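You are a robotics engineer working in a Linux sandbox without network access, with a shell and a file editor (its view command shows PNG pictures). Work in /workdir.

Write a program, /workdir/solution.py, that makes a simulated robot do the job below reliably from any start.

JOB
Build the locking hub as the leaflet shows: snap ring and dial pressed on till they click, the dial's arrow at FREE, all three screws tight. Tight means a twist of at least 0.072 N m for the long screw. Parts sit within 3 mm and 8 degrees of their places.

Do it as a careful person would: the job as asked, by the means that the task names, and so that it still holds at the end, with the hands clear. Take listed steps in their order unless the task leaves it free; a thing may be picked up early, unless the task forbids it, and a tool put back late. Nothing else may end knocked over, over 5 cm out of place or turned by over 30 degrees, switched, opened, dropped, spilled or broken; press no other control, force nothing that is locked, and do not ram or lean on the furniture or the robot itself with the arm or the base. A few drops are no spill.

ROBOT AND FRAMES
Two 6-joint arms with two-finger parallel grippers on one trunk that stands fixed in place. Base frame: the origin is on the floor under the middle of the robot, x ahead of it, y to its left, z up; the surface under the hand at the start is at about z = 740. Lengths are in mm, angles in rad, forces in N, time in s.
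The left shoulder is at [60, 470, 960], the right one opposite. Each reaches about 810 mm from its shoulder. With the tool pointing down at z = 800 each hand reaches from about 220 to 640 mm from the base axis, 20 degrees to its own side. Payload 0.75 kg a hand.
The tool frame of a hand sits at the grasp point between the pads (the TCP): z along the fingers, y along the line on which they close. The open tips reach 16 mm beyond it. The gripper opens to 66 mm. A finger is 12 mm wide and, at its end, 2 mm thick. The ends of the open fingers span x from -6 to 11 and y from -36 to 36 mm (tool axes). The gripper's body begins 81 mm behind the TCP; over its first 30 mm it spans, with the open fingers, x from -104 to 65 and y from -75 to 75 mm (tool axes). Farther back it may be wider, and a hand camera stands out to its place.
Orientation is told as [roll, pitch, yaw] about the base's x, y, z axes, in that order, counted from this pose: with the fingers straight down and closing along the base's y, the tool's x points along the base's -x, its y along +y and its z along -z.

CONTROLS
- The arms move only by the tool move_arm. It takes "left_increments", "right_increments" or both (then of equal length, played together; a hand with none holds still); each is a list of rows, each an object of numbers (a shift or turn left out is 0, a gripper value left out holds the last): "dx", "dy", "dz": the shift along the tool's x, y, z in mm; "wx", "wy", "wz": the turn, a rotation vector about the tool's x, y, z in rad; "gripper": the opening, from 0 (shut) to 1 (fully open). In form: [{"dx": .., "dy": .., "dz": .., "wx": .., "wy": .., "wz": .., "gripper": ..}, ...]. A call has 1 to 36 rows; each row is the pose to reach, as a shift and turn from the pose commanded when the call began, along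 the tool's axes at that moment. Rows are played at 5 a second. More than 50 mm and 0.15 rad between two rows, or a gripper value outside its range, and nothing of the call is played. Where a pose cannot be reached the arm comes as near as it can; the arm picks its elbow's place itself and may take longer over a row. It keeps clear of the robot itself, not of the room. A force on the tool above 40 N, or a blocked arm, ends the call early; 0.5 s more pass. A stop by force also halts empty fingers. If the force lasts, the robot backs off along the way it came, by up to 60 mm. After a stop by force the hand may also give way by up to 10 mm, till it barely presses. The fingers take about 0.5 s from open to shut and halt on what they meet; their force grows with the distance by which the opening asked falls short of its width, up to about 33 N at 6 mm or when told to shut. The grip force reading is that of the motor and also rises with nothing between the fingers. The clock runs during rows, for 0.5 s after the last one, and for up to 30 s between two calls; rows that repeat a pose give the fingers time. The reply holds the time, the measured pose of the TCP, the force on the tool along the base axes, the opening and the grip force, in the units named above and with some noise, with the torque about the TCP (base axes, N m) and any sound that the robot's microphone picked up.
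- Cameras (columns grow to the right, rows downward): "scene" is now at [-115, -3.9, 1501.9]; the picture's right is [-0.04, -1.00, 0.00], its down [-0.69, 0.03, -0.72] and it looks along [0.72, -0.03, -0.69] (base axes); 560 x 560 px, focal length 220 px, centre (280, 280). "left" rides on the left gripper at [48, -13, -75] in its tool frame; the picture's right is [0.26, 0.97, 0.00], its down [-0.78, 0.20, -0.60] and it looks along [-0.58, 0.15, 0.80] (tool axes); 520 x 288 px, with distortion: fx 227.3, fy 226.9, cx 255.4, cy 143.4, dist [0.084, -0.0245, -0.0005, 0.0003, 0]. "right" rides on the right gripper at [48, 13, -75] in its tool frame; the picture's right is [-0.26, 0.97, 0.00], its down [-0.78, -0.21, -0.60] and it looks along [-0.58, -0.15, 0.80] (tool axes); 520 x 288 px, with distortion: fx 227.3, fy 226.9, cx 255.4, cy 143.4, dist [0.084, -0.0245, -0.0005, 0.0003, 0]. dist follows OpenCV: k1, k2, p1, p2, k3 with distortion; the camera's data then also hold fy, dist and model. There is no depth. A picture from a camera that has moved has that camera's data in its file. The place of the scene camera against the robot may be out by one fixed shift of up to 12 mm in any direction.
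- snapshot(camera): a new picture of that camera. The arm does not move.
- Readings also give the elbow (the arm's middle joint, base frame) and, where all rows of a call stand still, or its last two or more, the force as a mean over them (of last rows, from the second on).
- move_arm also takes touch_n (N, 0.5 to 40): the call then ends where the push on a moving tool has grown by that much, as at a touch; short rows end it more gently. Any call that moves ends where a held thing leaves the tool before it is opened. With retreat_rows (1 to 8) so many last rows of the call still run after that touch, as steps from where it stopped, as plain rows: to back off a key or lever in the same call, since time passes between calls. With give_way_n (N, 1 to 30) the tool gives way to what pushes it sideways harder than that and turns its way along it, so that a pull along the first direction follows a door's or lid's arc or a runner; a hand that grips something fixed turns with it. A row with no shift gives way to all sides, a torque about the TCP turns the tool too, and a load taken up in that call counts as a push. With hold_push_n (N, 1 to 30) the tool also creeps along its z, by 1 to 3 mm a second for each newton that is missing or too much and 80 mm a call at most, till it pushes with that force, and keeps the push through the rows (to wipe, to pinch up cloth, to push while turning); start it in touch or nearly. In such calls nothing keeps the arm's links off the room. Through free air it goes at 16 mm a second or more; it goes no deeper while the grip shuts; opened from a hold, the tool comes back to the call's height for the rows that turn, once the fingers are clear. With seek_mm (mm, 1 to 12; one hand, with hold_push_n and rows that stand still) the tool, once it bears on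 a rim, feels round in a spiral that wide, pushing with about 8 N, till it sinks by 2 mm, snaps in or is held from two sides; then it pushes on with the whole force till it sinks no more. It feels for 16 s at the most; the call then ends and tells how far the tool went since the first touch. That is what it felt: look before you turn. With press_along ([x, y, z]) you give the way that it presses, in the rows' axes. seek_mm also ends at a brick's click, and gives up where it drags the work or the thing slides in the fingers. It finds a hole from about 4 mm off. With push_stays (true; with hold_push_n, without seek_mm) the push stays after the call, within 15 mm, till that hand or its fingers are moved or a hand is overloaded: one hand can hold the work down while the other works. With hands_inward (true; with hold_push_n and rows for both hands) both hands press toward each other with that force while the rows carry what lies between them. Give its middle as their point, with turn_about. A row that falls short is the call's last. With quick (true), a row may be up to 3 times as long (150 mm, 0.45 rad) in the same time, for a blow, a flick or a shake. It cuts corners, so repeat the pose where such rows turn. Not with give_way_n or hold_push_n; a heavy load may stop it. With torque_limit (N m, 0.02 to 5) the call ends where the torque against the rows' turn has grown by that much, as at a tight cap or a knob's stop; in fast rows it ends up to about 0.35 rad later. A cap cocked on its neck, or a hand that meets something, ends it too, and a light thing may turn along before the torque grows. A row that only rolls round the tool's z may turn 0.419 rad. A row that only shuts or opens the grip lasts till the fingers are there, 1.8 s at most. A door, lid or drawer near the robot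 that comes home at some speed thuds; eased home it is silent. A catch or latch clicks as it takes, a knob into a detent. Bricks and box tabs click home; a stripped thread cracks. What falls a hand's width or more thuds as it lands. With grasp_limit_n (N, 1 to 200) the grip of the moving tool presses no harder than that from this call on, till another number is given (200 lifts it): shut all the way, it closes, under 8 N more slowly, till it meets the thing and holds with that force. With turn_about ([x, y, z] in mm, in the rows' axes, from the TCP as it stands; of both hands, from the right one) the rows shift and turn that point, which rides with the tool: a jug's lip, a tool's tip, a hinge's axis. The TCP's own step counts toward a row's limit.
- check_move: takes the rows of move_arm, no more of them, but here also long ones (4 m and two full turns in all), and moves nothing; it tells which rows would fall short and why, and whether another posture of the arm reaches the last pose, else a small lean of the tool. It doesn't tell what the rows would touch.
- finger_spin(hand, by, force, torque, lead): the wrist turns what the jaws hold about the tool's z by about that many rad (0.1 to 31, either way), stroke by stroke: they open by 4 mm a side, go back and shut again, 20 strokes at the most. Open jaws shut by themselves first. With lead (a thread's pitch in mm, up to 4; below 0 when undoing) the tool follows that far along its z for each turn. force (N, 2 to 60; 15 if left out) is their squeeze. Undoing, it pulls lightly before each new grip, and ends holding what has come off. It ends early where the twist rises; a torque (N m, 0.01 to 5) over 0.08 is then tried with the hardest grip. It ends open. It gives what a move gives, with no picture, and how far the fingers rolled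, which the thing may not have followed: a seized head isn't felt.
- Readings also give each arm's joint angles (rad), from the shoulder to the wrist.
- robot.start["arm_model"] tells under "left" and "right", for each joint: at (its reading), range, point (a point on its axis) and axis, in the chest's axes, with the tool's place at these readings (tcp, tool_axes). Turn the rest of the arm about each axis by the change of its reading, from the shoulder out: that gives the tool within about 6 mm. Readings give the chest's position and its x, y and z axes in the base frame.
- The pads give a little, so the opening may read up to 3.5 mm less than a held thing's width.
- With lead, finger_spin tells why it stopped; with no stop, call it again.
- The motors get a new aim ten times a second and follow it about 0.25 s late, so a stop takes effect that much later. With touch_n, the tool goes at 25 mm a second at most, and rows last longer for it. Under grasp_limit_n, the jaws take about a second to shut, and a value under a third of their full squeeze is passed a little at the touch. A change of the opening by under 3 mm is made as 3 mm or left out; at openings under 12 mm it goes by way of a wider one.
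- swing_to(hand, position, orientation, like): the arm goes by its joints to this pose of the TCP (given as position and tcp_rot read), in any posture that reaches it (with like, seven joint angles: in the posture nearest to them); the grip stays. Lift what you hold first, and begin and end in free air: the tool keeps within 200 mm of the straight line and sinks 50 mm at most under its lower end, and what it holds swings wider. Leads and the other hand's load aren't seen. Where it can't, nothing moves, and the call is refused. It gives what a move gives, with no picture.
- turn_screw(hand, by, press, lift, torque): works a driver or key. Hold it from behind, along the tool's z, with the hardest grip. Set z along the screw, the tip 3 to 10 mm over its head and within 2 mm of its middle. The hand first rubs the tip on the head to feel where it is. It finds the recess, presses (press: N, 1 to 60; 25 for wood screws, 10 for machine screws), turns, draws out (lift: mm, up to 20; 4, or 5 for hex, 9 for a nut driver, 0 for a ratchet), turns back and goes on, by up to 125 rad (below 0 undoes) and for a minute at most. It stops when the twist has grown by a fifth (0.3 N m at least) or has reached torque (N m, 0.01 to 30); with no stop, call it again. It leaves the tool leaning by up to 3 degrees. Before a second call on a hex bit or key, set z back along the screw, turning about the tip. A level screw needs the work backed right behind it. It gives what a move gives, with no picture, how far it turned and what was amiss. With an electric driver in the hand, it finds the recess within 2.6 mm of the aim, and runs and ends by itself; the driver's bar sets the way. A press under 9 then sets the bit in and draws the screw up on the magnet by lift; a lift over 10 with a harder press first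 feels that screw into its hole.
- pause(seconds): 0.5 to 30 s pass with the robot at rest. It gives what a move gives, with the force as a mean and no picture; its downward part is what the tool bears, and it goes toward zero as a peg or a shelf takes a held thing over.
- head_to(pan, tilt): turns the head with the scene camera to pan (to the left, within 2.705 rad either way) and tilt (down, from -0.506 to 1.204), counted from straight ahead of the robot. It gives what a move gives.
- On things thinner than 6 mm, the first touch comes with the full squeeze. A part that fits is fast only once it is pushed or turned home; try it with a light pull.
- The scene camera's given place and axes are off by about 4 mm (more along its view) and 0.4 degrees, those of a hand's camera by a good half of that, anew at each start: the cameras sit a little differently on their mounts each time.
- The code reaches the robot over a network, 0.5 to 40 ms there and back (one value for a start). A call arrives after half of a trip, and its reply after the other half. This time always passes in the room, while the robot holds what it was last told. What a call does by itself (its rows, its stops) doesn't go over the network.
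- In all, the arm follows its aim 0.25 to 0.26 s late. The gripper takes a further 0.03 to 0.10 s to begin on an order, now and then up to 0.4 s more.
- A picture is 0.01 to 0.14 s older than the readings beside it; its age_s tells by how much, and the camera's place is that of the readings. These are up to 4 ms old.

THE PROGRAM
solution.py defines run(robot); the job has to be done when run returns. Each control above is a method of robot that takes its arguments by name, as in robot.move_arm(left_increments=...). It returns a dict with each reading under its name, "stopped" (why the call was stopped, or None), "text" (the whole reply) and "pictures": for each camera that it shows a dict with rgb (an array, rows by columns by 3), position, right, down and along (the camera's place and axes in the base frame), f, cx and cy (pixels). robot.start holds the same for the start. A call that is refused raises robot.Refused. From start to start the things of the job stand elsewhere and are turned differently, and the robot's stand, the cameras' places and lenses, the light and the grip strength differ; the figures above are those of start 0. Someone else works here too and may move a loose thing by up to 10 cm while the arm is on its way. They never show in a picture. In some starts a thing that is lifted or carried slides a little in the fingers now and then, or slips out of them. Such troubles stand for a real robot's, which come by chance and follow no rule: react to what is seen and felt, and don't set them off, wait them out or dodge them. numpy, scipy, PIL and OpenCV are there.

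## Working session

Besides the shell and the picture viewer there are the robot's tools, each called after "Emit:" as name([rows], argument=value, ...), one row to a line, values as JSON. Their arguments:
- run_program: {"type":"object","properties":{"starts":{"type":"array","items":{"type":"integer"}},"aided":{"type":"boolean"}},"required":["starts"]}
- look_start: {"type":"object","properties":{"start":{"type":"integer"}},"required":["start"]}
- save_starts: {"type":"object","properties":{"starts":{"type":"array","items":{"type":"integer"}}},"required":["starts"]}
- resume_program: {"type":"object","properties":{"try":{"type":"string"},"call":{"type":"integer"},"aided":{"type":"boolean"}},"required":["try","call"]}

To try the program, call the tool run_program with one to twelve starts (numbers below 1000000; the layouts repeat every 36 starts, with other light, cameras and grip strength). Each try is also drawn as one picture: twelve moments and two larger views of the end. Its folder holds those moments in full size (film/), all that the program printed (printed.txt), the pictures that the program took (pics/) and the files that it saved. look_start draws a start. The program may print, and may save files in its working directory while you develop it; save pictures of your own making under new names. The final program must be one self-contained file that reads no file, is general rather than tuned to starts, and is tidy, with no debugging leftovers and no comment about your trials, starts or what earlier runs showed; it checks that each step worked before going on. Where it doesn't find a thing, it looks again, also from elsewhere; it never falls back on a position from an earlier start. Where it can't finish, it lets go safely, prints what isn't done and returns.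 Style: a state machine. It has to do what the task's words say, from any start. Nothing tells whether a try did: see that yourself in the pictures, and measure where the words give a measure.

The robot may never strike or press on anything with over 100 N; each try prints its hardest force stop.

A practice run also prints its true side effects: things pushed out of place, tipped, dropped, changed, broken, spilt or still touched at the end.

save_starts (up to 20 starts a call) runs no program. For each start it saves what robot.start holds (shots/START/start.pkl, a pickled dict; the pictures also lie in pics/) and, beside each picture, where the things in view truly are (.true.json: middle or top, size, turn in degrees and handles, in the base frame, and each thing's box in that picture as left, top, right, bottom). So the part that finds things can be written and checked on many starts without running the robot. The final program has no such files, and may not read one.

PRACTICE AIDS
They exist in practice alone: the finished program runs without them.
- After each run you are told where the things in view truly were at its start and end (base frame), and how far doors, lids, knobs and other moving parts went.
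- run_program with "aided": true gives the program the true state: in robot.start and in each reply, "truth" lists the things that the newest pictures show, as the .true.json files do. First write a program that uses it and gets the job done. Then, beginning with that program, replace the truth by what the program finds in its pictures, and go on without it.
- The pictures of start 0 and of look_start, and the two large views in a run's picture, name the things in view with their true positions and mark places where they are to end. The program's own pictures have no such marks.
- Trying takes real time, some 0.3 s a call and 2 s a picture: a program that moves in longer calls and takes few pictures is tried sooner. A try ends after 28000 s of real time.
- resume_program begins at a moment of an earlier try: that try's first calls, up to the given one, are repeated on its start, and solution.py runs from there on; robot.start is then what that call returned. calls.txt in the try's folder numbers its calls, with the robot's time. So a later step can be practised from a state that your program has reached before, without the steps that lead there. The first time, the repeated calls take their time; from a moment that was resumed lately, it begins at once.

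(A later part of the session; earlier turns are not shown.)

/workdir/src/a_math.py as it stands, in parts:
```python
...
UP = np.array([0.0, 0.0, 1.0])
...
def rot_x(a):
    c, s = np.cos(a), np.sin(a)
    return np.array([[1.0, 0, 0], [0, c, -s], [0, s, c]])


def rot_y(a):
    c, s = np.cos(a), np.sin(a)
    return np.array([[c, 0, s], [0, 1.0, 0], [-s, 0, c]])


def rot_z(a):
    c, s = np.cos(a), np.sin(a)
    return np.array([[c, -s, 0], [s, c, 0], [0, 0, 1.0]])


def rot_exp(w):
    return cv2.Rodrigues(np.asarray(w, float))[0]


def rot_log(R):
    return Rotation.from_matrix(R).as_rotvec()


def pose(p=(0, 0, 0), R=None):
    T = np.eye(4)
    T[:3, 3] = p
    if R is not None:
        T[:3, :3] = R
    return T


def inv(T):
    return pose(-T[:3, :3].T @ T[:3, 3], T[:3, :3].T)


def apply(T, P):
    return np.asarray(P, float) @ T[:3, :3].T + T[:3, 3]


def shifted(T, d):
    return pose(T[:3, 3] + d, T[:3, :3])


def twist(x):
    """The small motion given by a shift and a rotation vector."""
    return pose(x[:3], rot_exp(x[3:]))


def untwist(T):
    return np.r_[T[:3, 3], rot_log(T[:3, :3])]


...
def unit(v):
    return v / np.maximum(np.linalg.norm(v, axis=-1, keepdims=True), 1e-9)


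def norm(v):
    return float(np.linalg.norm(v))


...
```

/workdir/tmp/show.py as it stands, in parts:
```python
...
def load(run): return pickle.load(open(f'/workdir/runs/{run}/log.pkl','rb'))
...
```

```bash
cd /workdir; cat tmp/plot.py; python3 - <<'E'
import pickle,numpy as np,sys
sys.path.insert(0,'tmp')
np.set_printoptions(precision=1,suppress=True,linewidth=170)
F=pickle.load(open('runs/010_start8/fric.pkl','rb'))
d=F['right']
for r in d[:66:1]: print((r[0]*1000).round(0), (r[6:12]*1000))
E
```

```text
import cv2,numpy as np
COL=[(255,0,0),(0,0,255),(0,150,0),(200,120,0),(150,0,150),(0,150,150)]
def plot(series,w=900,h=300,title='',xs=None):
    im=np.full((h,w,3),255,np.uint8); lo=min(np.nanmin(s) for s in series); hi=max(np.nanmax(s) for s in series)+1e-9
    Y=lambda v:(h-15-(np.array(v)-lo)/(hi-lo)*(h-35))
    if lo<0<hi: cv2.line(im,(0,int(Y(0))),(w,int(Y(0))),(200,200,200),1)
    for s,c in zip(series,COL):
        x=np.linspace(45,w-5,len(s)) if xs is None else 45+(np.array(xs)-min(xs))/(max(xs)-min(xs))*(w-50)
        P=np.c_[x,Y(s)].astype(np.int32); cv2.polylines(im,[P],False,c,1,cv2.LINE_AA)
        for p in P: cv2.circle(im,tuple(map(int,p)),2,c,-1)
    for v in (lo,(lo+hi)/2,hi): cv2.putText(im,'%.3g'%v,(2,int(Y(v))+4),0,.4,(0,0,0),1)
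    cv2.putText(im,title,(60,14),0,.5,(0,0,0),1); return im
4.0 [ 1.4 -1.2 -0.2  5.1  5.3  3.6]
8.0 [7.1 0.8 3.3 5.  8.8 9. ]
12.0 [ 9.1  3.5  6.7 14.8  9.5  8.4]
16.0 [13.  10.3  7.9 17.2 16.5 12.8]
20.0 [16.4 18.9  9.1 19.9 31.5 15.1]
24.0 [22.1 18.8 13.3 20.8 28.4 18. ]
28.0 [22.9 20.6 20.9 29.2 31.7 20.4]
32.0 [30.3 22.6 34.  28.2 28.2 28. ]
36.0 [31.4 27.  35.  40.  32.4 26.1]
40.0 [37.1 30.3 42.7 42.8 33.9 32.2]
44.0 [40.1 34.4 46.5 46.  37.8 33.8]
48.0 [44.8 43.9 46.5 47.3 53.6 45.6]
44.0 [44.3 44.3 42.1 46.  54.7 45.7]
40.0 [42.3 43.1 43.9 43.7 41.3 44.2]
36.0 [37.7 45.3 25.6 40.8 49.7 41.4]
32.0 [37.4 42.6 29.9 27.4 39.9 41.7]
28.0 [31.3 43.2 28.1 24.4 35.5 34.3]
24.0 [27.8 43.4 26.6 25.2 28.9 30.2]
20.0 [22.1 42.1 27.8 19.5 22.3 25.6]
16.0 [17.7 36.  23.4 19.6  9.9 22.8]
12.0 [13.  35.6 17.4 17.2 12.7  9.3]
8.0 [ 9.1 30.1 17.4 14.3  6.3  6.1]
4.0 [ 6.1 28.6 11.9 10.3  6.4  3.5]
0.0 [ 4.4 25.4  7.5 -1.2  6.1  3.3]
-4.0 [-2.9 23.8 -2.6 -1.7  5.8 -3.2]
-8.0 [-8.3 21.7 -5.9 -1.6  2.2 -8.2]
-12.0 [ -9.9  11.   -3.4  -6.9 -12.7  -8.5]
-16.0 [-13.8  11.1  -8.7 -11.1 -12.6 -11.6]
-20.0 [-19.2   1.9 -12.8 -13.7 -20.5 -17.5]
-24.0 [-22.    0.3 -14.  -17.3 -21.8 -19.8]
-28.0 [-25.4  -3.4 -19.3 -23.9 -23.1 -22.6]
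-32.0 [-27.4  -7.6 -25.8 -32.3 -26.9 -23. ]
-36.0 [-33.2  -9.9 -36.2 -33.5 -25.6 -30.8]
-40.0 [-35.9 -11.8 -40.1 -41.4 -30.4 -31.9]
-44.0 [-42.3 -21.5 -42.8 -41.8 -44.4 -36.9]
-48.0 [-45.2 -23.6 -41.4 -46.1 -46.3 -40.3]
-44.0 [-45.6 -24.4 -40.4 -39.2 -46.7 -50.7]
-40.0 [-43.7 -22.9 -42.7 -39.5 -38.7 -47.7]
-36.0 [-39.2 -23.9 -39.7 -34.4 -36.  -44.2]
-32.0 [-35.5 -24.3 -27.9 -27.2 -39.7 -40. ]
-28.0 [-31.4 -25.7 -24.3 -26.7 -38.6 -35.8]
-24.0 [-27.9 -25.3 -19.1 -19.2 -31.7 -32.1]
-20.0 [-21.  -24.5 -20.1 -19.8 -19.2 -26.1]
-16.0 [-17.7 -24.5 -13.9 -18.7 -19.  -14.9]
-12.0 [-16.3 -20.7 -12.6  -8.6 -13.9 -15.9]
-8.0 [ -7.1 -13.7 -12.1 -12.8 -10.3  -4.4]
-4.0 [ -5.2 -12.   -2.3 -10.1  -6.8  -2.4]
0.0 [-1.7 -7.1 -3.1 -4.2  2.2  1.2]
4.0 [ 2.1 -2.9 -0.8  5.7  7.7  2.1]
8.0 [ 5.8 -1.3  7.3  8.   4.9  6.1]
12.0 [ 9.8  6.3 13.8 12.4 13.8  7.7]
16.0 [13.9  6.1 19.2 11.9  9.4 11.8]
20.0 [15.6 11.9 18.9 20.8 17.8 11.6]
24.0 [22.2 16.4 28.4 23.4 19.6 16.6]
24.0 [22.1 20.  28.  23.6 23.4 16.6]
24.0 [22.2 20.3 27.4 23.6 23.7 16.8]
24.0 [22.2 20.3 27.4 23.6 23.7 16.8]
25.0 [22.6 20.7 27.  22.7 23.6 19.5]
26.0 [23.9 20.7 30.3 23.3 18.3 20.2]
27.0 [24.3 20.9 31.3 31.2 21.8 20.4]
28.0 [25.  20.3 34.  28.7 21.7 22.4]
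29.0 [26.1 22.7 34.1 29.5 33.1 24.4]
30.0 [26.8 23.5 32.7 32.  35.7 23. ]
31.0 [29.5 22.7 34.6 30.6 30.5 27. ]
32.0 [29.5 23.3 38.2 30.6 25.3 26.9]
12.0 [12.7 25.  16.3 15.7 20.4 13.6]
```

```bash
cd /workdir; cat > src/b_kin.py <<'E'


# ---------------------------------------------------------------- kinematics

TOOL_DOWN = np.diag([-1.0, 1.0, -1.0])
UPPER_ARM = np.array([59.55, 0.0, 300.0])
FOREARM = 300.0
HAND = 199.75
JOINT_LOW = np.array([-3.054, -1.815, 0.035, -3.054, -1.8326, -3.054])
JOINT_HIGH = np.array([3.054, 1.2217, 3.1067, 3.054, 2.199, 3.054])
WRIST_SAG = 8e-3


def tool_axes(heading, lean):
    """Fingers pointing down and, by `lean`, forward along `heading`; they close on a level line."""
    return rot_z(heading) @ rot_y(-lean) @ TOOL_DOWN


class Chain:
    """The joints of one arm. `offsets` holds what the joint readings are out by."""

    def __init__(self, side):
        self.sign = 1.0 if side == "right" else -1.0
        self.shoulder = np.array([60.0, -470.0 * self.sign, 960.0])
        self.offsets = np.zeros(6)

    def nominal(self, q):
        A = rot_z(self.sign * q[0]) @ rot_y(q[1])
        elbow = self.shoulder + A @ UPPER_ARM
        A = A @ rot_y(q[2])
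        wrist = elbow + FOREARM * A[:, 2]
        A = A @ rot_z(self.sign * q[3]) @ rot_y(q[4]) @ rot_z(self.sign * q[5])
        return pose(wrist + HAND * A[:, 2], A)

    def solve(self, T):
        """The joints that give this nominal pose, or the stretched arm that comes nearest to it."""
        w = T[:3, 3] - HAND * T[:3, 2] - self.shoulder
        upper, bend, d = norm(UPPER_ARM), np.arctan2(UPPER_ARM[0], UPPER_ARM[2]), norm(w)
        azimuth = np.arctan2(w[1], w[0])
        lift = np.arccos(np.clip((upper ** 2 + d * d - FOREARM ** 2) / (2 * upper * d), -1, 1))
        q1 = np.arctan2(np.hypot(w[0], w[1]), w[2]) - lift - bend
        q2 = np.arccos(np.clip((d * d - upper ** 2 - FOREARM ** 2) / (2 * upper * FOREARM), -1, 1)) + bend
        M = (rot_z(azimuth) @ rot_y(q1 + q2)).T @ T[:3, :3]
        return np.array([self.sign * azimuth, q1, q2, self.sign * np.arctan2(M[1, 2], M[0, 2]),
                         np.arccos(np.clip(M[2, 2], -1, 1)), self.sign * np.arctan2(M[2, 1], -M[2, 0])])

    def error(self, q, offsets=None):
        """True joints less read joints: the offsets, and the wrist giving under the hand's weight."""
        A = rot_y(q[1] + q[2]) @ rot_z(self.sign * q[3])
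        moment = np.cross(A @ [np.sin(q[4]), 0, np.cos(q[4])], -UP)
        sag = WRIST_SAG * np.array([0, 0, 0, self.sign * moment @ A[:, 2], moment @ A[:, 1], 0])
        return (self.offsets if offsets is None else offsets) + sag

    def true_pose(self, q, offsets=None):
        return self.nominal(q + self.error(q, offsets))

    def joints(self, T):
        """The joint readings at which the tool truly has this pose."""
        q = self.solve(T)
        return q - self.error(q - self.offsets)

    def jacobian(self, q, point):
        """Motion of a point that rides on the tool, and the tool's turn, for each joint."""
        T = self.nominal(q)
        steps = [self.nominal(q + d) @ inv(T) for d in 1e-4 * np.eye(6)]
        return np.array([np.r_[apply(S, point) - point, rot_log(S[:3, :3])] for S in steps]).T / 1e-4

    def azimuth(self, point):
        return float(np.arctan2(point[1] - self.shoulder[1], point[0] - self.shoulder[0]))

    def slack(self, T):
        """How far a pose lies within the arm's easy range, in mm; below zero it lies outside."""
        stretch = norm(T[:3, 3] - HAND * T[:3, 2] - self.shoulder)
        q = self.joints(T)
        joints = min((q - JOINT_LOW).min() - 0.1, (JOINT_HIGH - q).min() - 0.1, q[4] - 0.22, 1.9 - abs(q[3]))
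        return min(594.0 - stretch, stretch - 190.0, 200.0 * joints)
E
cat > src/c_arm.py <<'E'


# ---------------------------------------------------------------- arms

OPENING = 66.0
ROW_KEYS = ("dx", "dy", "dz", "wx", "wy", "wz")


class Trouble(Exception):
    """A step did not work out."""


class Arm(Chain):
    """Drives one arm to true poses, allowing for the friction in its joints."""

    def __init__(self, robot, side):
        super().__init__(side)
        self.robot, self.side = robot, side
        self.mount = nominal_mount(self.sign)
        self.lag = {1: np.array([-.002, -.005, -.004, -.002, -.002, -.003]),
                    -1: np.array([.002, .026, .004, .002, .002, .003])}
        self.way = np.ones(6)
        self.read(robot.start)
        self.aim = self.q.copy()
        self.goal = self.q.copy()

    def read(self, reply):
        roll, pitch, yaw = reply[self.side + "_tcp_rot"]
        self.q = self.solve(pose(reply[self.side + "_position"], rot_z(yaw) @ rot_y(pitch) @ rot_x(roll) @ TOOL_DOWN))
        self.width = float(reply[self.side + "_gripper_width"])
        self.force = np.array(reply[self.side + "_wrist_force"], float)
        self.reply = reply

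    @property
    def tool(self):
        return self.true_pose(self.q)

    def play(self, aims, opening=None, **options):
        """Plays motor aims as rows; tells why they were stopped, if they were."""
        poses = [self.nominal(self.aim)]
        for aim in aims:
            T = self.nominal(aim)
            step = untwist(inv(poses[-1]) @ T)
            n = int(np.ceil(max(norm(step[:3]) / 47.0, norm(step[3:]) / 0.14, 1e-6)))
            poses += [poses[-1] @ twist(step * k / n) for k in range(1, n + 1)]
        for first in range(0, len(poses) - 1, 36):
            origin, chunk = poses[first], poses[first + 1:first + 37]
            rows = [dict(zip(ROW_KEYS, map(float, untwist(inv(origin) @ T)))) for T in chunk]
            if opening is not None:
                rows[0]["gripper"] = float(np.clip(opening / OPENING, 0, 1))
            self.read(self.robot.move_arm(**{self.side + "_increments": rows}, **options))
            self.aim = self.solve(chunk[-1])
            if self.reply["stopped"]:
                self.aim, self.goal = self.q.copy(), self.q.copy()
                return self.reply["stopped"]
        return None

    def lead(self):
        return np.where(self.way > 0, self.lag[1], self.lag[-1])

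    def follow(self, path, opening=None, **options):
        """Runs through joint readings, each aim led by the lag that its joint has in that direction."""
        aims, last = [], self.goal
        for q in path:
            self.way = np.where(abs(q - last) > 0.001, np.sign(q - last), self.way)
            aims.append(q - self.lead())
            last = q
        self.goal = path[-1]
        return self.play(aims, opening, **options)

    def line(self, T, speed=20.0, opening=None, rest=0, **options):
        """Moves the tool straight to a pose, by `speed` mm a row at most."""
        start = self.true_pose(self.goal)
        shift, turn = T[:3, 3] - start[:3, 3], rot_log(start[:3, :3].T @ T[:3, :3])
        n = int(np.ceil(max(norm(shift), 300.0 * norm(turn), 1e-6) / speed))
        poses = [pose(start[:3, 3] + shift * k / n, start[:3, :3] @ rot_exp(turn * k / n)) for k in range(1, n + 1)]
        return self.follow([self.joints(P) for P in poses + poses[-1:] * rest], opening, **options)

    def sweep(self, T, opening=None, speed=35.0, **options):
        """Moves by the joints to a pose, easing in and out."""
        start, end = self.goal, self.joints(T)
        span = (abs(end - start) * [650, 650, 450, 300, 350, 300]).max()
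        n = int(np.ceil(span / speed)) + 2
        ease = np.cumsum(np.minimum(np.minimum(np.arange(1, n + 1), np.arange(n, 0, -1)), 3.0))
        return self.follow([start + (end - start) * s / ease[-1] for s in ease], opening, **options)
E
cat > src/d_camera.py <<'E'


def nominal_mount(sign):
    along = unit(np.array([-0.577, -0.1535 * sign, 0.802]))
    right = np.array([-0.2565 * sign, 0.9665, 0.0])
    right = unit(right - along * (right @ along))
    return pose([47.7, 12.6 * sign, -74.8], np.column_stack([right, np.cross(along, right), along]))
E
cat > tmp/dev.py <<'E'


import pickle as _pk
np.set_printoptions(precision=2, suppress=True, linewidth=190)
LOG = []
class Rec:
    """dev wrapper: counts calls, keeps replies"""
    def __init__(s, robot, n=0):
        s._r = robot; s.n = n; s.start = robot.start; s.Refused = robot.Refused; s.truth = {}
    def __getattr__(s, name):
        if name.startswith('_'): raise AttributeError(name)
        f = getattr(s._r, name)
        def call(**kw):
            r = f(**kw); s.n += 1
            if r.get('truth'): s.truth = r['truth']
            if r.get('stopped'): print('  [%d] stopped: %s' % (s.n, r['stopped']))
            return r
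        return call
def extra(r):
    skip = ('t:', 'left_', 'right_', 'chest', 'head pan', 'right joints', 'left joints')
    return ' | '.join(l for l in r['text'].split('\n') if not l.startswith(skip))
E
cat > tmp/x1.py <<'E'
def run(robot):
    robot=Rec(robot)
    a=Arm(robot,'right'); b=Arm(robot,'left')
    b.sweep(pose([300,400,1000],TOOL_DOWN))
    p=np.array([330,-130,800.]); h=a.azimuth(p); R=tool_axes(h,0.45)
    def show(tag):
        print(tag,'p',a.tool[:3,3],'lag',(a.q-a.aim)*1000,'err',a.tool[:3,3]-a.true_pose(a.goal)[:3,3],'F',a.force,'tq',a.reply['right_ft_torque'],extra(a.reply))
    a.sweep(pose(p+[0,0,100],R),opening=0); show('hi')
    a.line(pose(p,R)); show('lo')
    # swing resync
    T=a.nominal(a.aim); 
    def swing(T):
        M=T[:3,:3]@TOOL_DOWN; rpy=Rotation.from_matrix(M).as_euler('xyz')
        r=robot.swing_to(hand='right',position=[float(v) for v in T[:3,3]],orientation=[float(v) for v in rpy]); a.read(r); a.aim=a.solve(T)
    try:
        swing(T); show('swing same')
        a.play([a.aim]); show('hold')
        swing(shifted(T,[0,0,20])); show('swing +20')
        a.play([a.aim]); show('hold')
    except Exception as e: print('swing',e)
    a.line(pose(p+[0,0,40],R)); show('up')
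    a.line(pose(p,R)); show('down')
    for z in range(795,690,-5):
        a.line(pose([*p[:2],z],R),speed=5); show('z%d'%z)
        if a.reply['stopped']: break
    a.line(pose(p+[0,0,30],R)); show('up')
    a.line(pose(p,R)); show('down')
    a.line(pose([*p[:2],735],R),speed=3,touch_n=5); show('touch5')
    a.play([a.aim]); show('hold')
    a.line(pose(p+[0,0,30],R)); show('up')
    a.line(pose(p,R)); show('down')
    a.line(pose([*p[:2],765],R),speed=5); show('near')
    for F in (5,15,30):
        a.play([a.aim]*12,hold_push_n=F,press_along=[float(v) for v in -R[2]]); show('push%d'%F)
        a.play([a.aim]); show('hold')
    a.line(pose(p+[0,0,30],R)); show('up')
    a.line(pose(p,R)); show('down')
    print(robot.snapshot(camera='right').get('truth'))
E
cat src/a_math.py src/b_kin.py src/c_arm.py src/d_camera.py tmp/dev.py tmp/x1.py > solution.py; python3 -c "
exec(open('solution.py').read())
c=Chain('left'); q=np.array([.9,.3,1.4,.2,1.2,.5]); print(c.solve(c.nominal(q))-q, (c.joints(c.true_pose(q))-q)*1000, c.error(q)*1000)"; python3 - <<'E'
import json,glob
for s in (8,9,3,4):
    t=json.load(open(glob.glob(f'/workdir/shots/{s}/pics/*scene*.true.json')[0]))['things']; print(s,[(x['name'][:9],x['centre'][:2]) for x in t])
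E
```

```text
[ 0. -0.  0. -0.  0.  0.] [ 0.   -0.    0.   -0.01  0.01  0.  ] [ 0.    0.    0.   -1.47  1.86  0.  ]
8 [('bronze th', [334.0, 277.0]), ('drive gea', [517.0, 61.0]), ('return sp', [317.0, 7.0]), ('hub body', [405.0, -356.0]), ('clutch ri', [314.0, -126.0]), ('nylon cam', [530.0, -25.0]), ('hub cover', [422.0, -93.0]), ('snap ring', [329.0, 207.0]), ('long scre', [557.0, 281.0]), ('long scre', [544.0, 244.0]), ('long scre', [531.0, 206.0]), ('hub dial', [385.0, -251.0]), ('stubby sc', [584.0, -175.0]), ('screwdriv', [583.0, -171.0]), ('gear boar', [369.0, 266.0]), ('long scre', [544.0, 244.0])]
9 [('dowel pin', [529.0, 403.0]), ('dowel pin', [682.0, 215.0]), ('bronze th', [436.0, 285.0]), ('drive gea', [412.0, 28.0]), ('return sp', [472.0, 133.0]), ('hub body', [451.0, -184.0]), ('clutch ri', [405.0, -306.0]), ('nylon cam', [590.0, -383.0]), ('hub cover', [661.0, -126.0]), ('snap ring', [429.0, 216.0]), ('long scre', [597.0, 320.0]), ('long scre', [601.0, 280.0]), ('long scre', [604.0, 240.0]), ('hub dial', [519.0, -293.0]), ('gear boar', [470.0, 274.0]), ('long scre', [601.0, 280.0])]
3 [('dowel pin', [574.0, 271.0]), ('bronze th', [405.0, 168.0]), ('drive gea', [452.0, 366.0]), ('return sp', [330.0, -8.0]), ('hub body', [341.0, -113.0]), ('clutch ri', [423.0, -403.0]), ('nylon cam', [466.0, -228.0]), ('hub cover', [589.0, -146.0]), ('snap ring', [407.0, 98.0]), ('long scre', [632.0, 231.0]), ('long scre', [637.0, 191.0]), ('long scre', [641.0, 152.0]), ('hub dial', [651.0, -344.0]), ('gear boar', [441.0, 162.0]), ('stubby sc', [598.0, -251.0]), ('screwdriv', [597.0, -246.0])]
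4 [('dowel pin', [286.0, 100.0]), ('dowel pin', [522.0, 220.0]), ('bronze th', [407.0, 183.0]), ('drive gea', [316.0, 332.0]), ('return sp', [387.0, -7.0]), ('hub body', [608.0, -170.0]), ('clutch ri', [358.0, -200.0]), ('nylon cam', [443.0, -437.0]), ('hub cover', [623.0, 7.0]), ('snap ring', [401.0, 113.0]), ('long scre', [608.0, 235.0]), ('long scre', [611.0, 195.0]), ('long scre', [614.0, 155.0]), ('hub dial', [480.0, -160.0]), ('gear boar', [442.0, 173.0])]
```

Emit:
run_program(starts=[9], aided=true)

```text
start 9: the program ran to its end; ended at 41 s after 34 calls; force stops 2, the hardest at 54 N; side effects: none; picture: runs/011_start9/film.png
truly, at the start (base frame, mm): dowel pin middle [529.0, 403.0, 753.0], turned 177.0 degrees; dowel pin middle [682.0, 215.0, 753.0], turned 69.0 degrees; bronze thrust washer middle [436.0, 285.0, 766.0], turned -92.0 degrees; drive gear middle [412.0, 28.0, 750.0], turned -52.0 degrees; return spring middle [472.0, 133.0, 753.0], turned 32.0 degrees; hub body middle [451.0, -184.0, 757.0], turned -75.0 degrees; clutch ring middle [405.0, -306.0, 747.0], turned 58.0 degrees; nylon cam middle [590.0, -383.0, 753.0], turned 74.0 degrees; hub cover middle [661.0, -126.0, 750.0], turned 86.0 degrees; snap ring middle [429.0, 216.0, 767.0], turned -92.0 degrees; long screw middle [597.0, 320.0, 784.0], turned -85.0 degrees; long screw middle [601.0, 280.0, 784.0], turned -85.0 degrees; long screw middle [604.0, 240.0, 784.0], turned -85.0 degrees; hub dial middle [519.0, -293.0, 752.0], turned -135.0 degrees; gear board middle [470.0, 274.0, 753.0], turned -92.0 degrees; long screw holder middle [601.0, 280.0, 766.0], turned -85.0 degrees
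truly, at the end (base frame, mm): dowel pin middle [529.0, 403.0, 753.0], turned 177.0 degrees; dowel pin middle [682.0, 215.0, 753.0], turned 69.0 degrees; bronze thrust washer middle [436.0, 285.0, 766.0], turned -92.0 degrees; drive gear middle [412.0, 28.0, 750.0], turned -52.0 degrees; return spring middle [472.0, 133.0, 753.0], turned 32.0 degrees; hub body middle [451.0, -184.0, 757.0], turned -75.0 degrees; clutch ring middle [405.0, -306.0, 747.0], turned 58.0 degrees; nylon cam middle [590.0, -383.0, 753.0], turned 74.0 degrees; hub cover middle [661.0, -126.0, 750.0], turned 86.0 degrees; snap ring middle [429.0, 216.0, 767.0], turned -92.0 degrees; long screw middle [597.0, 320.0, 784.0], turned -85.0 degrees; long screw middle [601.0, 280.0, 784.0], turned -85.0 degrees; long screw middle [604.0, 240.0, 784.0], turned -85.0 degrees; hub dial middle [519.0, -293.0, 752.0], turned -135.0 degrees; gear board middle [470.0, 274.0, 753.0], turned -92.0 degrees; stubby screwdriver middle [639.0, -283.0, 794.0], turned -83.0 degrees
.7 -0.6 -4.2] tq [0.1, -0.11, 0.03] stops so far: 2, the hardest at 54 N
down p [ 331.03 -130.51  801.39] lag [  3.15  -8.65  -3.48 -37.83   2.81  42.13] err [ 1.03 -0.51  1.39] F [0.9 1.4 3. ] tq [-0.11, 0.11, -0.02] stops so far: 2, the hardest at 54 N
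[{'name': 'dowel pin', 'centre': [529.0, 403.0, 753.0], 'size': [8.0, 8.0, 26.0], 'yaw': 177.0, 'tilt': 0, 'foot_top_z': [740.0, 766.0]}, {'name': 'dowel pin', 'centre': [682.0, 215.0, 753.0], 'size': [8.0, 8.0, 26.0], 'yaw': 69.0, 'tilt': 0, 'foot_top_z': [740.0, 766.0]}, {'name': 'bronze thrust washer', 'centre': [436.0, 285.0, 766.0], 'size': [38.0, 38.0, 4.0], 'yaw': -92.0, 'tilt': 0, 'foot_top_z': [764.0, 768.0]}, {'name': 'drive gear', 'centre': [412.0, 28.0, 750.0], 'size': [38.0, 37.0, 20.0], 'yaw': -52.0, 'tilt': 0, 'foot_top_z': [740.0, 760.0]}, {'name': 'return spring', 'centre': [472.0, 133.0, 753.0], 'size': [49.0, 49.0, 26.0], 'yaw': 32.0, 'tilt': 0, 'foot_top_z': [740.0, 766.0]}, {'name': 'hub body', 'centre': [451.0, -184.0, 757.0], 'size': [90.0, 90.0, 34.0], 'yaw': -75.0, 'tilt': 0, 'foot_top_z': [740.0, 774.0]}, {'name': 'clutch ring', 'centre': [405.0, -306.0, 747.0], 'size': [67.0, 59.0, 14.0], 'yaw': 58.0, 'tilt': 0, 'foot_top_z': [740.0, 754.0]}, {'name': 'nylon cam', 'centre': [590.0, -383.0, 753.0], 'size': [54.0, 54.0, 26.0], 'yaw': 74.0, 'tilt': 0, 'foot_top_z': [740.0, 766.0]}, {'name': 'hub cover', 'centre': [661.0, -126.0, 750.0], 'size': [90.0, 90.0, 20.0], 'yaw': 86.0, 'tilt': 0, 'foot_top_z': [740.0, 760.0]}, {'name': 'snap ring', 'centre': [429.0, 216.0, 767.0], 'size': [28.0, 28.0, 6.0], 'yaw': -92.0, 'tilt': 0, 'foot_top_z': [764.0, 770.0]}, {'name': 'long screw', 'centre': [597.0, 320.0, 784.0], 'size': [9.0, 9.0, 64.0], 'yaw': -85.0, 'tilt': 0, 'foot_top_z': [752.0, 816.0]}, {'name': 'long screw', 'centre': [601.0, 280.0, 784.0], 'size': [9.0, 9.0, 64.0], 'yaw': -85.0, 'tilt': 0, 'foot_top_z': [752.0, 816.0]}, {'name': 'long screw', 'centre': [604.0, 240.0, 784.0], 'size': [9.0, 9.0, 64.0], 'yaw': -85.0, 'tilt': 0, 'foot_top_z': [752.0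, 816.0]}, {'name': 'hub dial', 'centre': [519.0, -293.0, 752.0], 'size': [53.0, 53.0, 25.0], 'yaw': -135.0, 'tilt': 0, 'foot_top_z': [740.0, 765.0]}, {'name': 'gear board', 'centre': [470.0, 274.0, 753.0], 'size': [200.0, 150.0, 27.0], 'yaw': -92.0, 'tilt': 0, 'foot_top_z': [740.0, 767.0]}, {'name': 'screwdriver holder', 'centre': [637.0, -279.0, 760.0], 'size': [50.0, 50.0, 40.0], 'yaw': -77.0, 'tilt': 0, 'foot_top_z': [740.0, 780.0]}]
```

```bash
cd /workdir; cut -c1-260 runs/011_start9/printed.txt | head -60 | sed 's/  */ /g'
```

```text
hi p [ 330.4 -129.4 907.08] lag [ 1.82 11.13 -8.06 -0.64 10.41 0.45] err [0.4 0.6 7.08] F [ 3.9 6.6 -2.2] tq [-0.15, 0.08, 0.02] 
lo p [ 330.7 -129.29 804.79] lag [ 0.25 -16.52 -6.63 13.45 12.66 -16.68] err [0.7 0.71 4.79] F [0.8 1.9 2.3] tq [-0.15, 0.1, 0.05] 
swing same p [ 329.32 -133.09 795.01] lag [ -0.26 4.49 -0.03 -12.24 0.01 8.87] err [-0.68 -3.08 -4.99] F [1.2 0.9 2.8] tq [0.0, 0.03, 0.0] 
hold p [ 328.41 -132.58 795.01] lag [ -0.13 4.14 0.64 12.01 -0.28 -16.59] err [-1.59 -2.57 -4.99] F [1.5 1.7 1.3] tq [-0.08, 0.01, 0.01] 
swing +20 p [ 325.62 -136.06 804.33] lag [ -0.49 26.49 6.95 12.76 -7.93 -14.82] err [-4.38 -6.06 4.34] F [ 2. 2.6 -5.2] tq [0.16, -0.11, -0.04] 
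hold p [ 325.52 -136.16 804.44] lag [ -0.44 26.26 5.97 12.48 -4.72 -14.49] err [-4.47 -6.16 4.44] F [ 2.9 2.4 -4.4] tq [0.16, -0.14, 0.0] 
up p [ 328.01 -134.48 836.01] lag [-1.51 26.78 17.52 2.34 -5.82 -8.21] err [-1.99 -4.48 -3.99] F [-0.3 -0.7 -5.3] tq [0.15, -0.13, 0.05] 
down p [ 328.82 -132.68 793.92] lag [ 1.26 8.4 -4.3 -12.38 6.38 11.27] err [-1.17 -2.68 -6.08] F [0.7 0.6 3.9] tq [-0.17, 0.11, -0.02] 
z795 p [ 328.72 -132.28 789.51] lag [ 1.05 7.09 -4.17 -2.14 5.56 1.06] err [-1.28 -2.28 -5.48] F [0.3 0.9 2.9] tq [-0.14, 0.13, -0.03] 
z790 p [ 328.62 -132.48 784.91] lag [ 0.92 5.63 -3.56 -1.83 6.4 0.64] err [-1.38 -2.48 -5.08] F [0.3 1. 2.4] tq [-0.13, 0.13, -0.04] 
z785 p [ 328.12 -132.78 779.51] lag [ 1.51 5.61 -0.12 -3.39 0.99 2.71] err [-1.88 -2.78 -5.49] F [1.4 1.6 2.5] tq [-0.16, 0.1, -0.01] 
z780 p [ 328.13 -132.89 774.91] lag [ 2.24 4.66 -1.48 -16.47 5.31 15.41] err [-1.87 -2.88 -5.08] F [1.1 1. 2.7] tq [-0.14, 0.11, -0.04] 
z775 p [ 327.52 -133.48 768.62] lag [ 1.7 7.2 0.11 -5.56 3.16 3.22] err [-2.48 -3.48 -6.38] F [ 1. -0.2 1.8] tq [-0.15, 0.09, 0.02] 
z770 p [ 327.54 -133.49 763.82] lag [ 3.1 6.87 -0.85 -31.58 5.51 31.25] err [-2.46 -3.49 -6.18] F [0.4 0.3 1.8] tq [-0.1, 0.13, -0.05] 
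z765 p [ 327.54 -133.79 760.92] lag [ 2.56 0.18 1.7 -32.7 7.64 31.91] err [-2.46 -3.79 -4.08] F [-2.4 -3.2 12.1] tq [-0.26, 0.23, -0.07] 
z760 p [ 327.81 -133.57 760.81] lag [ -0.07 -13.83 10.03 15.95 20.3 -18.85] err [-2.19 -3.57 0.82] F [-10.3 -14. 26.7] tq [-0.57, 0.39, 0.04] 
 [18] stopped: stopped in row 1 (right hand): the force on the tool passed its limit at 54 N (the readings are from after the stop); the commanded pose is now the measured one
z755 p [ 327.9 -134.27 761.21] lag [0. 0. 0. 0. 0. 0.] err [0. 0. 0.] F [-0.6 -1.5 1. ] tq [0.16, -0.06, -0.04] stops so far: 1, the hardest at 54 N | stopped in row 1 (right hand): the force on the tool passed its limit at 54 N (the readings are from after
up p [ 328.51 -129.2 832.08] lag [ 2.36 18.5 9.71 -1.95 -7.74 7.06] err [-1.49 0.8 2.09] F [ 0. -1.1 -4.3] tq [0.11, -0.15, 0.0] stops so far: 1, the hardest at 54 N
down p [ 329.11 -127.7 801.59] lag [ 3.53 -6.92 -8.33 -4.84 6.74 6.55] err [-0.88 2.3 1.59] F [0.5 1.2 2.7] tq [-0.13, 0.1, -0.02] stops so far: 1, the hardest at 54 N
 [21] stopped: stopped in row 15 (right hand): the force on the tool changed by as much as was asked; the commanded pose now lies on the row's line, as far along as the tool got
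touch5 p [ 328.51 -128.89 761.2 ] lag [0. 0. 0. 0. 0. 0.] err [0. 0. 0.] F [-0.7 -0.9 1.7] tq [0.15, -0.08, -0.03] stops so far: 1, the hardest at 54 N | stopped in row 15 (right hand): the force on the tool changed by as much as was asked; the commanded pos
hold p [ 328.4 -128.88 761.3 ] lag [ -0.52 -0.41 0.27 16.09 0.15 -19.19] err [-0.11 0.01 0.1 ] F [-0.7 -0.1 0. ] tq [0.13, -0.15, 0.04] stops so far: 1, the hardest at 54 N
up p [ 329.81 -131.7 832.19] lag [ 1.87 15.53 14.25 -13.01 -9.27 11.86] err [-0.19 -1.7 2.19] F [-1.9 -0.1 -5.1] tq [0.09, -0.14, 0.01] stops so far: 1, the hardest at 54 N
down p [ 330.33 -130.4 800.2 ] lag [ 3.56 -5.13 -6.94 -26.09 9.66 28.28] err [ 0.33 -0.4 0.2 ] F [ 0.3 -0.6 2.3] tq [-0.15, 0.13, -0.02] stops so far: 1, the hardest at 54 N
near p [ 329.92 -131.3 766. ] lag [ 1.28 -9.8 -0.59 -18.37 4.88 15.4 ] err [-0.08 -1.3 1. ] F [1.3 0.9 2.7] tq [-0.1, 0.13, -0.06] stops so far: 1, the hardest at 54 N
push5 p [ 330.03 -131.51 760.59] lag [ 1.27 5.97 0.15 -34.54 -13.59 31.54] err [ 0.03 -1.5 -4.4 ] F [-6.5 -9.4 21.6] tq [-0.39, 0.35, -0.02] stops so far: 1, the hardest at 54 N
hold p [ 330.02 -131.5 760.59] lag [ 0.69 5.91 0.85 -20.1 -15.27 16.64] err [ 0.02 -1.5 -4.41] F [-7.1 -9.7 23.4] tq [-0.42, 0.4, -0.02] stops so far: 1, the hardest at 54 N
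push15 p [ 329.92 -131.7 760.79] lag [ 0.55 4.93 1.77 -19.38 -15.2 15.79] err [-0.08 -1.7 -4.21] F [-5. -5.6 13.7] tq [-0.11, 0.09, 0.07] stops so far: 1, the hardest at 54 N
hold p [ 329.92 -131.7 760.79] lag [ 0.55 4.93 1.77 -19.38 -15.2 15.79] err [-0.08 -1.7 -4.21] F [-3.7 -3.9 11.6] tq [-0.1, 0.1, 0.01] stops so far: 1, the hardest at 54 N
 [30] stopped: stopped in row 4 (right hand): the force on the tool passed its limit at 52 N (the readings are from after the stop); the commanded pose is now the measured one
push30 p [ 329.89 -131.68 760.99] lag [0. 0. 0. 0. 0. 0.] err [0. 0. 0.] F [-1.6 -2.4 6.6] tq [-0.07, 0.0, 0.07] stops so far: 2, the hardest at 54 N | stopped in row 4 (right hand): the force on the tool passed its limit at 52 N (the readings are from after
hold p [ 329.9 -131.69 760.99] lag [ 0.51 -0. 0. -14.48 -0.03 16.69] err [ 0.01 -0.01 -0. ] F [-2.2 -2. 4.6] tq [-0.02, 0.0, 0.04] stops so far: 2, the hardest at 54 N
up p [ 330.92 -131.11 831.78] lag [ 2.85 18.33 13.67 -30.07 -16.34 35.43] err [ 0.92 -1.11 1.78] F [-0.7 -0.6 -4.2] tq [0.1, -0.11, 0.03] stops so far: 2, the hardest at 54 N
down p [ 331.03 -130.51 801.39] lag [ 3.15 -8.65 -3.48 -37.83 2.81 42.13] err [ 1.03 -0.51 1.39] F [0.9 1.4 3. ] tq [-0.11, 0.11, -0.02] stops so far: 2, the hardest at 54 N
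[{'name': 'dowel pin', 'centre': [529.0, 403.0, 753.0], 'size': [8.0, 8.0, 26.0], 'yaw': 177.0, 'tilt': 0, 'foot_top_z': [740.0, 766.0]}, {'name': 'dowel pin', 'centre': [682.0, 215.0, 753.0], 'size': [8.0, 8.0, 26.0], 'yaw': 69.0, 'tilt': 0, 'foot_top_z': [74
```

```bash
cd /workdir; python3 - <<'E'
exec(open('solution.py').read())
c=Chain('right')
for d in (250,300,350,433,500,570,650,700):
    print(d,[ (c.solve(pose(c.shoulder*[1,1,0]+[d,0,790],tool_axes(0,l)))[[1,2,3,4]].round(2).tolist() if c.slack(pose(c.shoulder*[1,1,0]+[d,0,790],tool_axes(0,l)))>-60 else None) for l in (0,.3,.45,.6,.8)])
p=np.array([330,-130,800.]); print(c.solve(pose(p,tool_axes(c.azimuth(p),.45))))
E
```

```text
250 [[0.14, 2.48, 0.0, 0.53], [0.05, 2.69, 0.0, 0.1], None, None, None]
300 [[0.24, 2.3, 0.0, 0.6], [0.15, 2.52, 0.0, 0.17], None, None, None]
350 [[0.35, 2.1, 0.0, 0.69], [0.25, 2.33, 0.0, 0.26], [0.24, 2.44, 0.0, 0.02], None, None]
433 [[0.54, 1.74, 0.0, 0.86], [0.43, 2.0, 0.0, 0.41], [0.4, 2.12, 0.0, 0.17], None, None]
500 [[0.72, 1.39, 0.0, 1.03], [0.58, 1.7, 0.0, 0.55], [0.54, 1.84, 0.0, 0.31], [0.52, 1.95, 0.0, 0.07], None]
570 [[0.98, 0.88, 0.0, 1.28], [0.77, 1.33, 0.0, 0.74], [0.71, 1.49, 0.0, 0.49], [0.68, 1.63, 0.0, 0.24], None]
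650 [[1.33, 0.2, 0.0, 1.62], [1.12, 0.63, 0.0, 1.08], [0.98, 0.95, 0.0, 0.76], [0.91, 1.16, 0.0, 0.48], [0.86, 1.35, 0.0, 0.13]]
700 [None, [1.34, 0.2, 0.0, 1.3], [1.36, 0.2, 0.0, 1.14], [1.14, 0.69, 0.0, 0.71], [1.03, 1.0, 0.0, 0.31]]
[ 0.9   0.37  2.11 -0.    0.2   0.  ]
```

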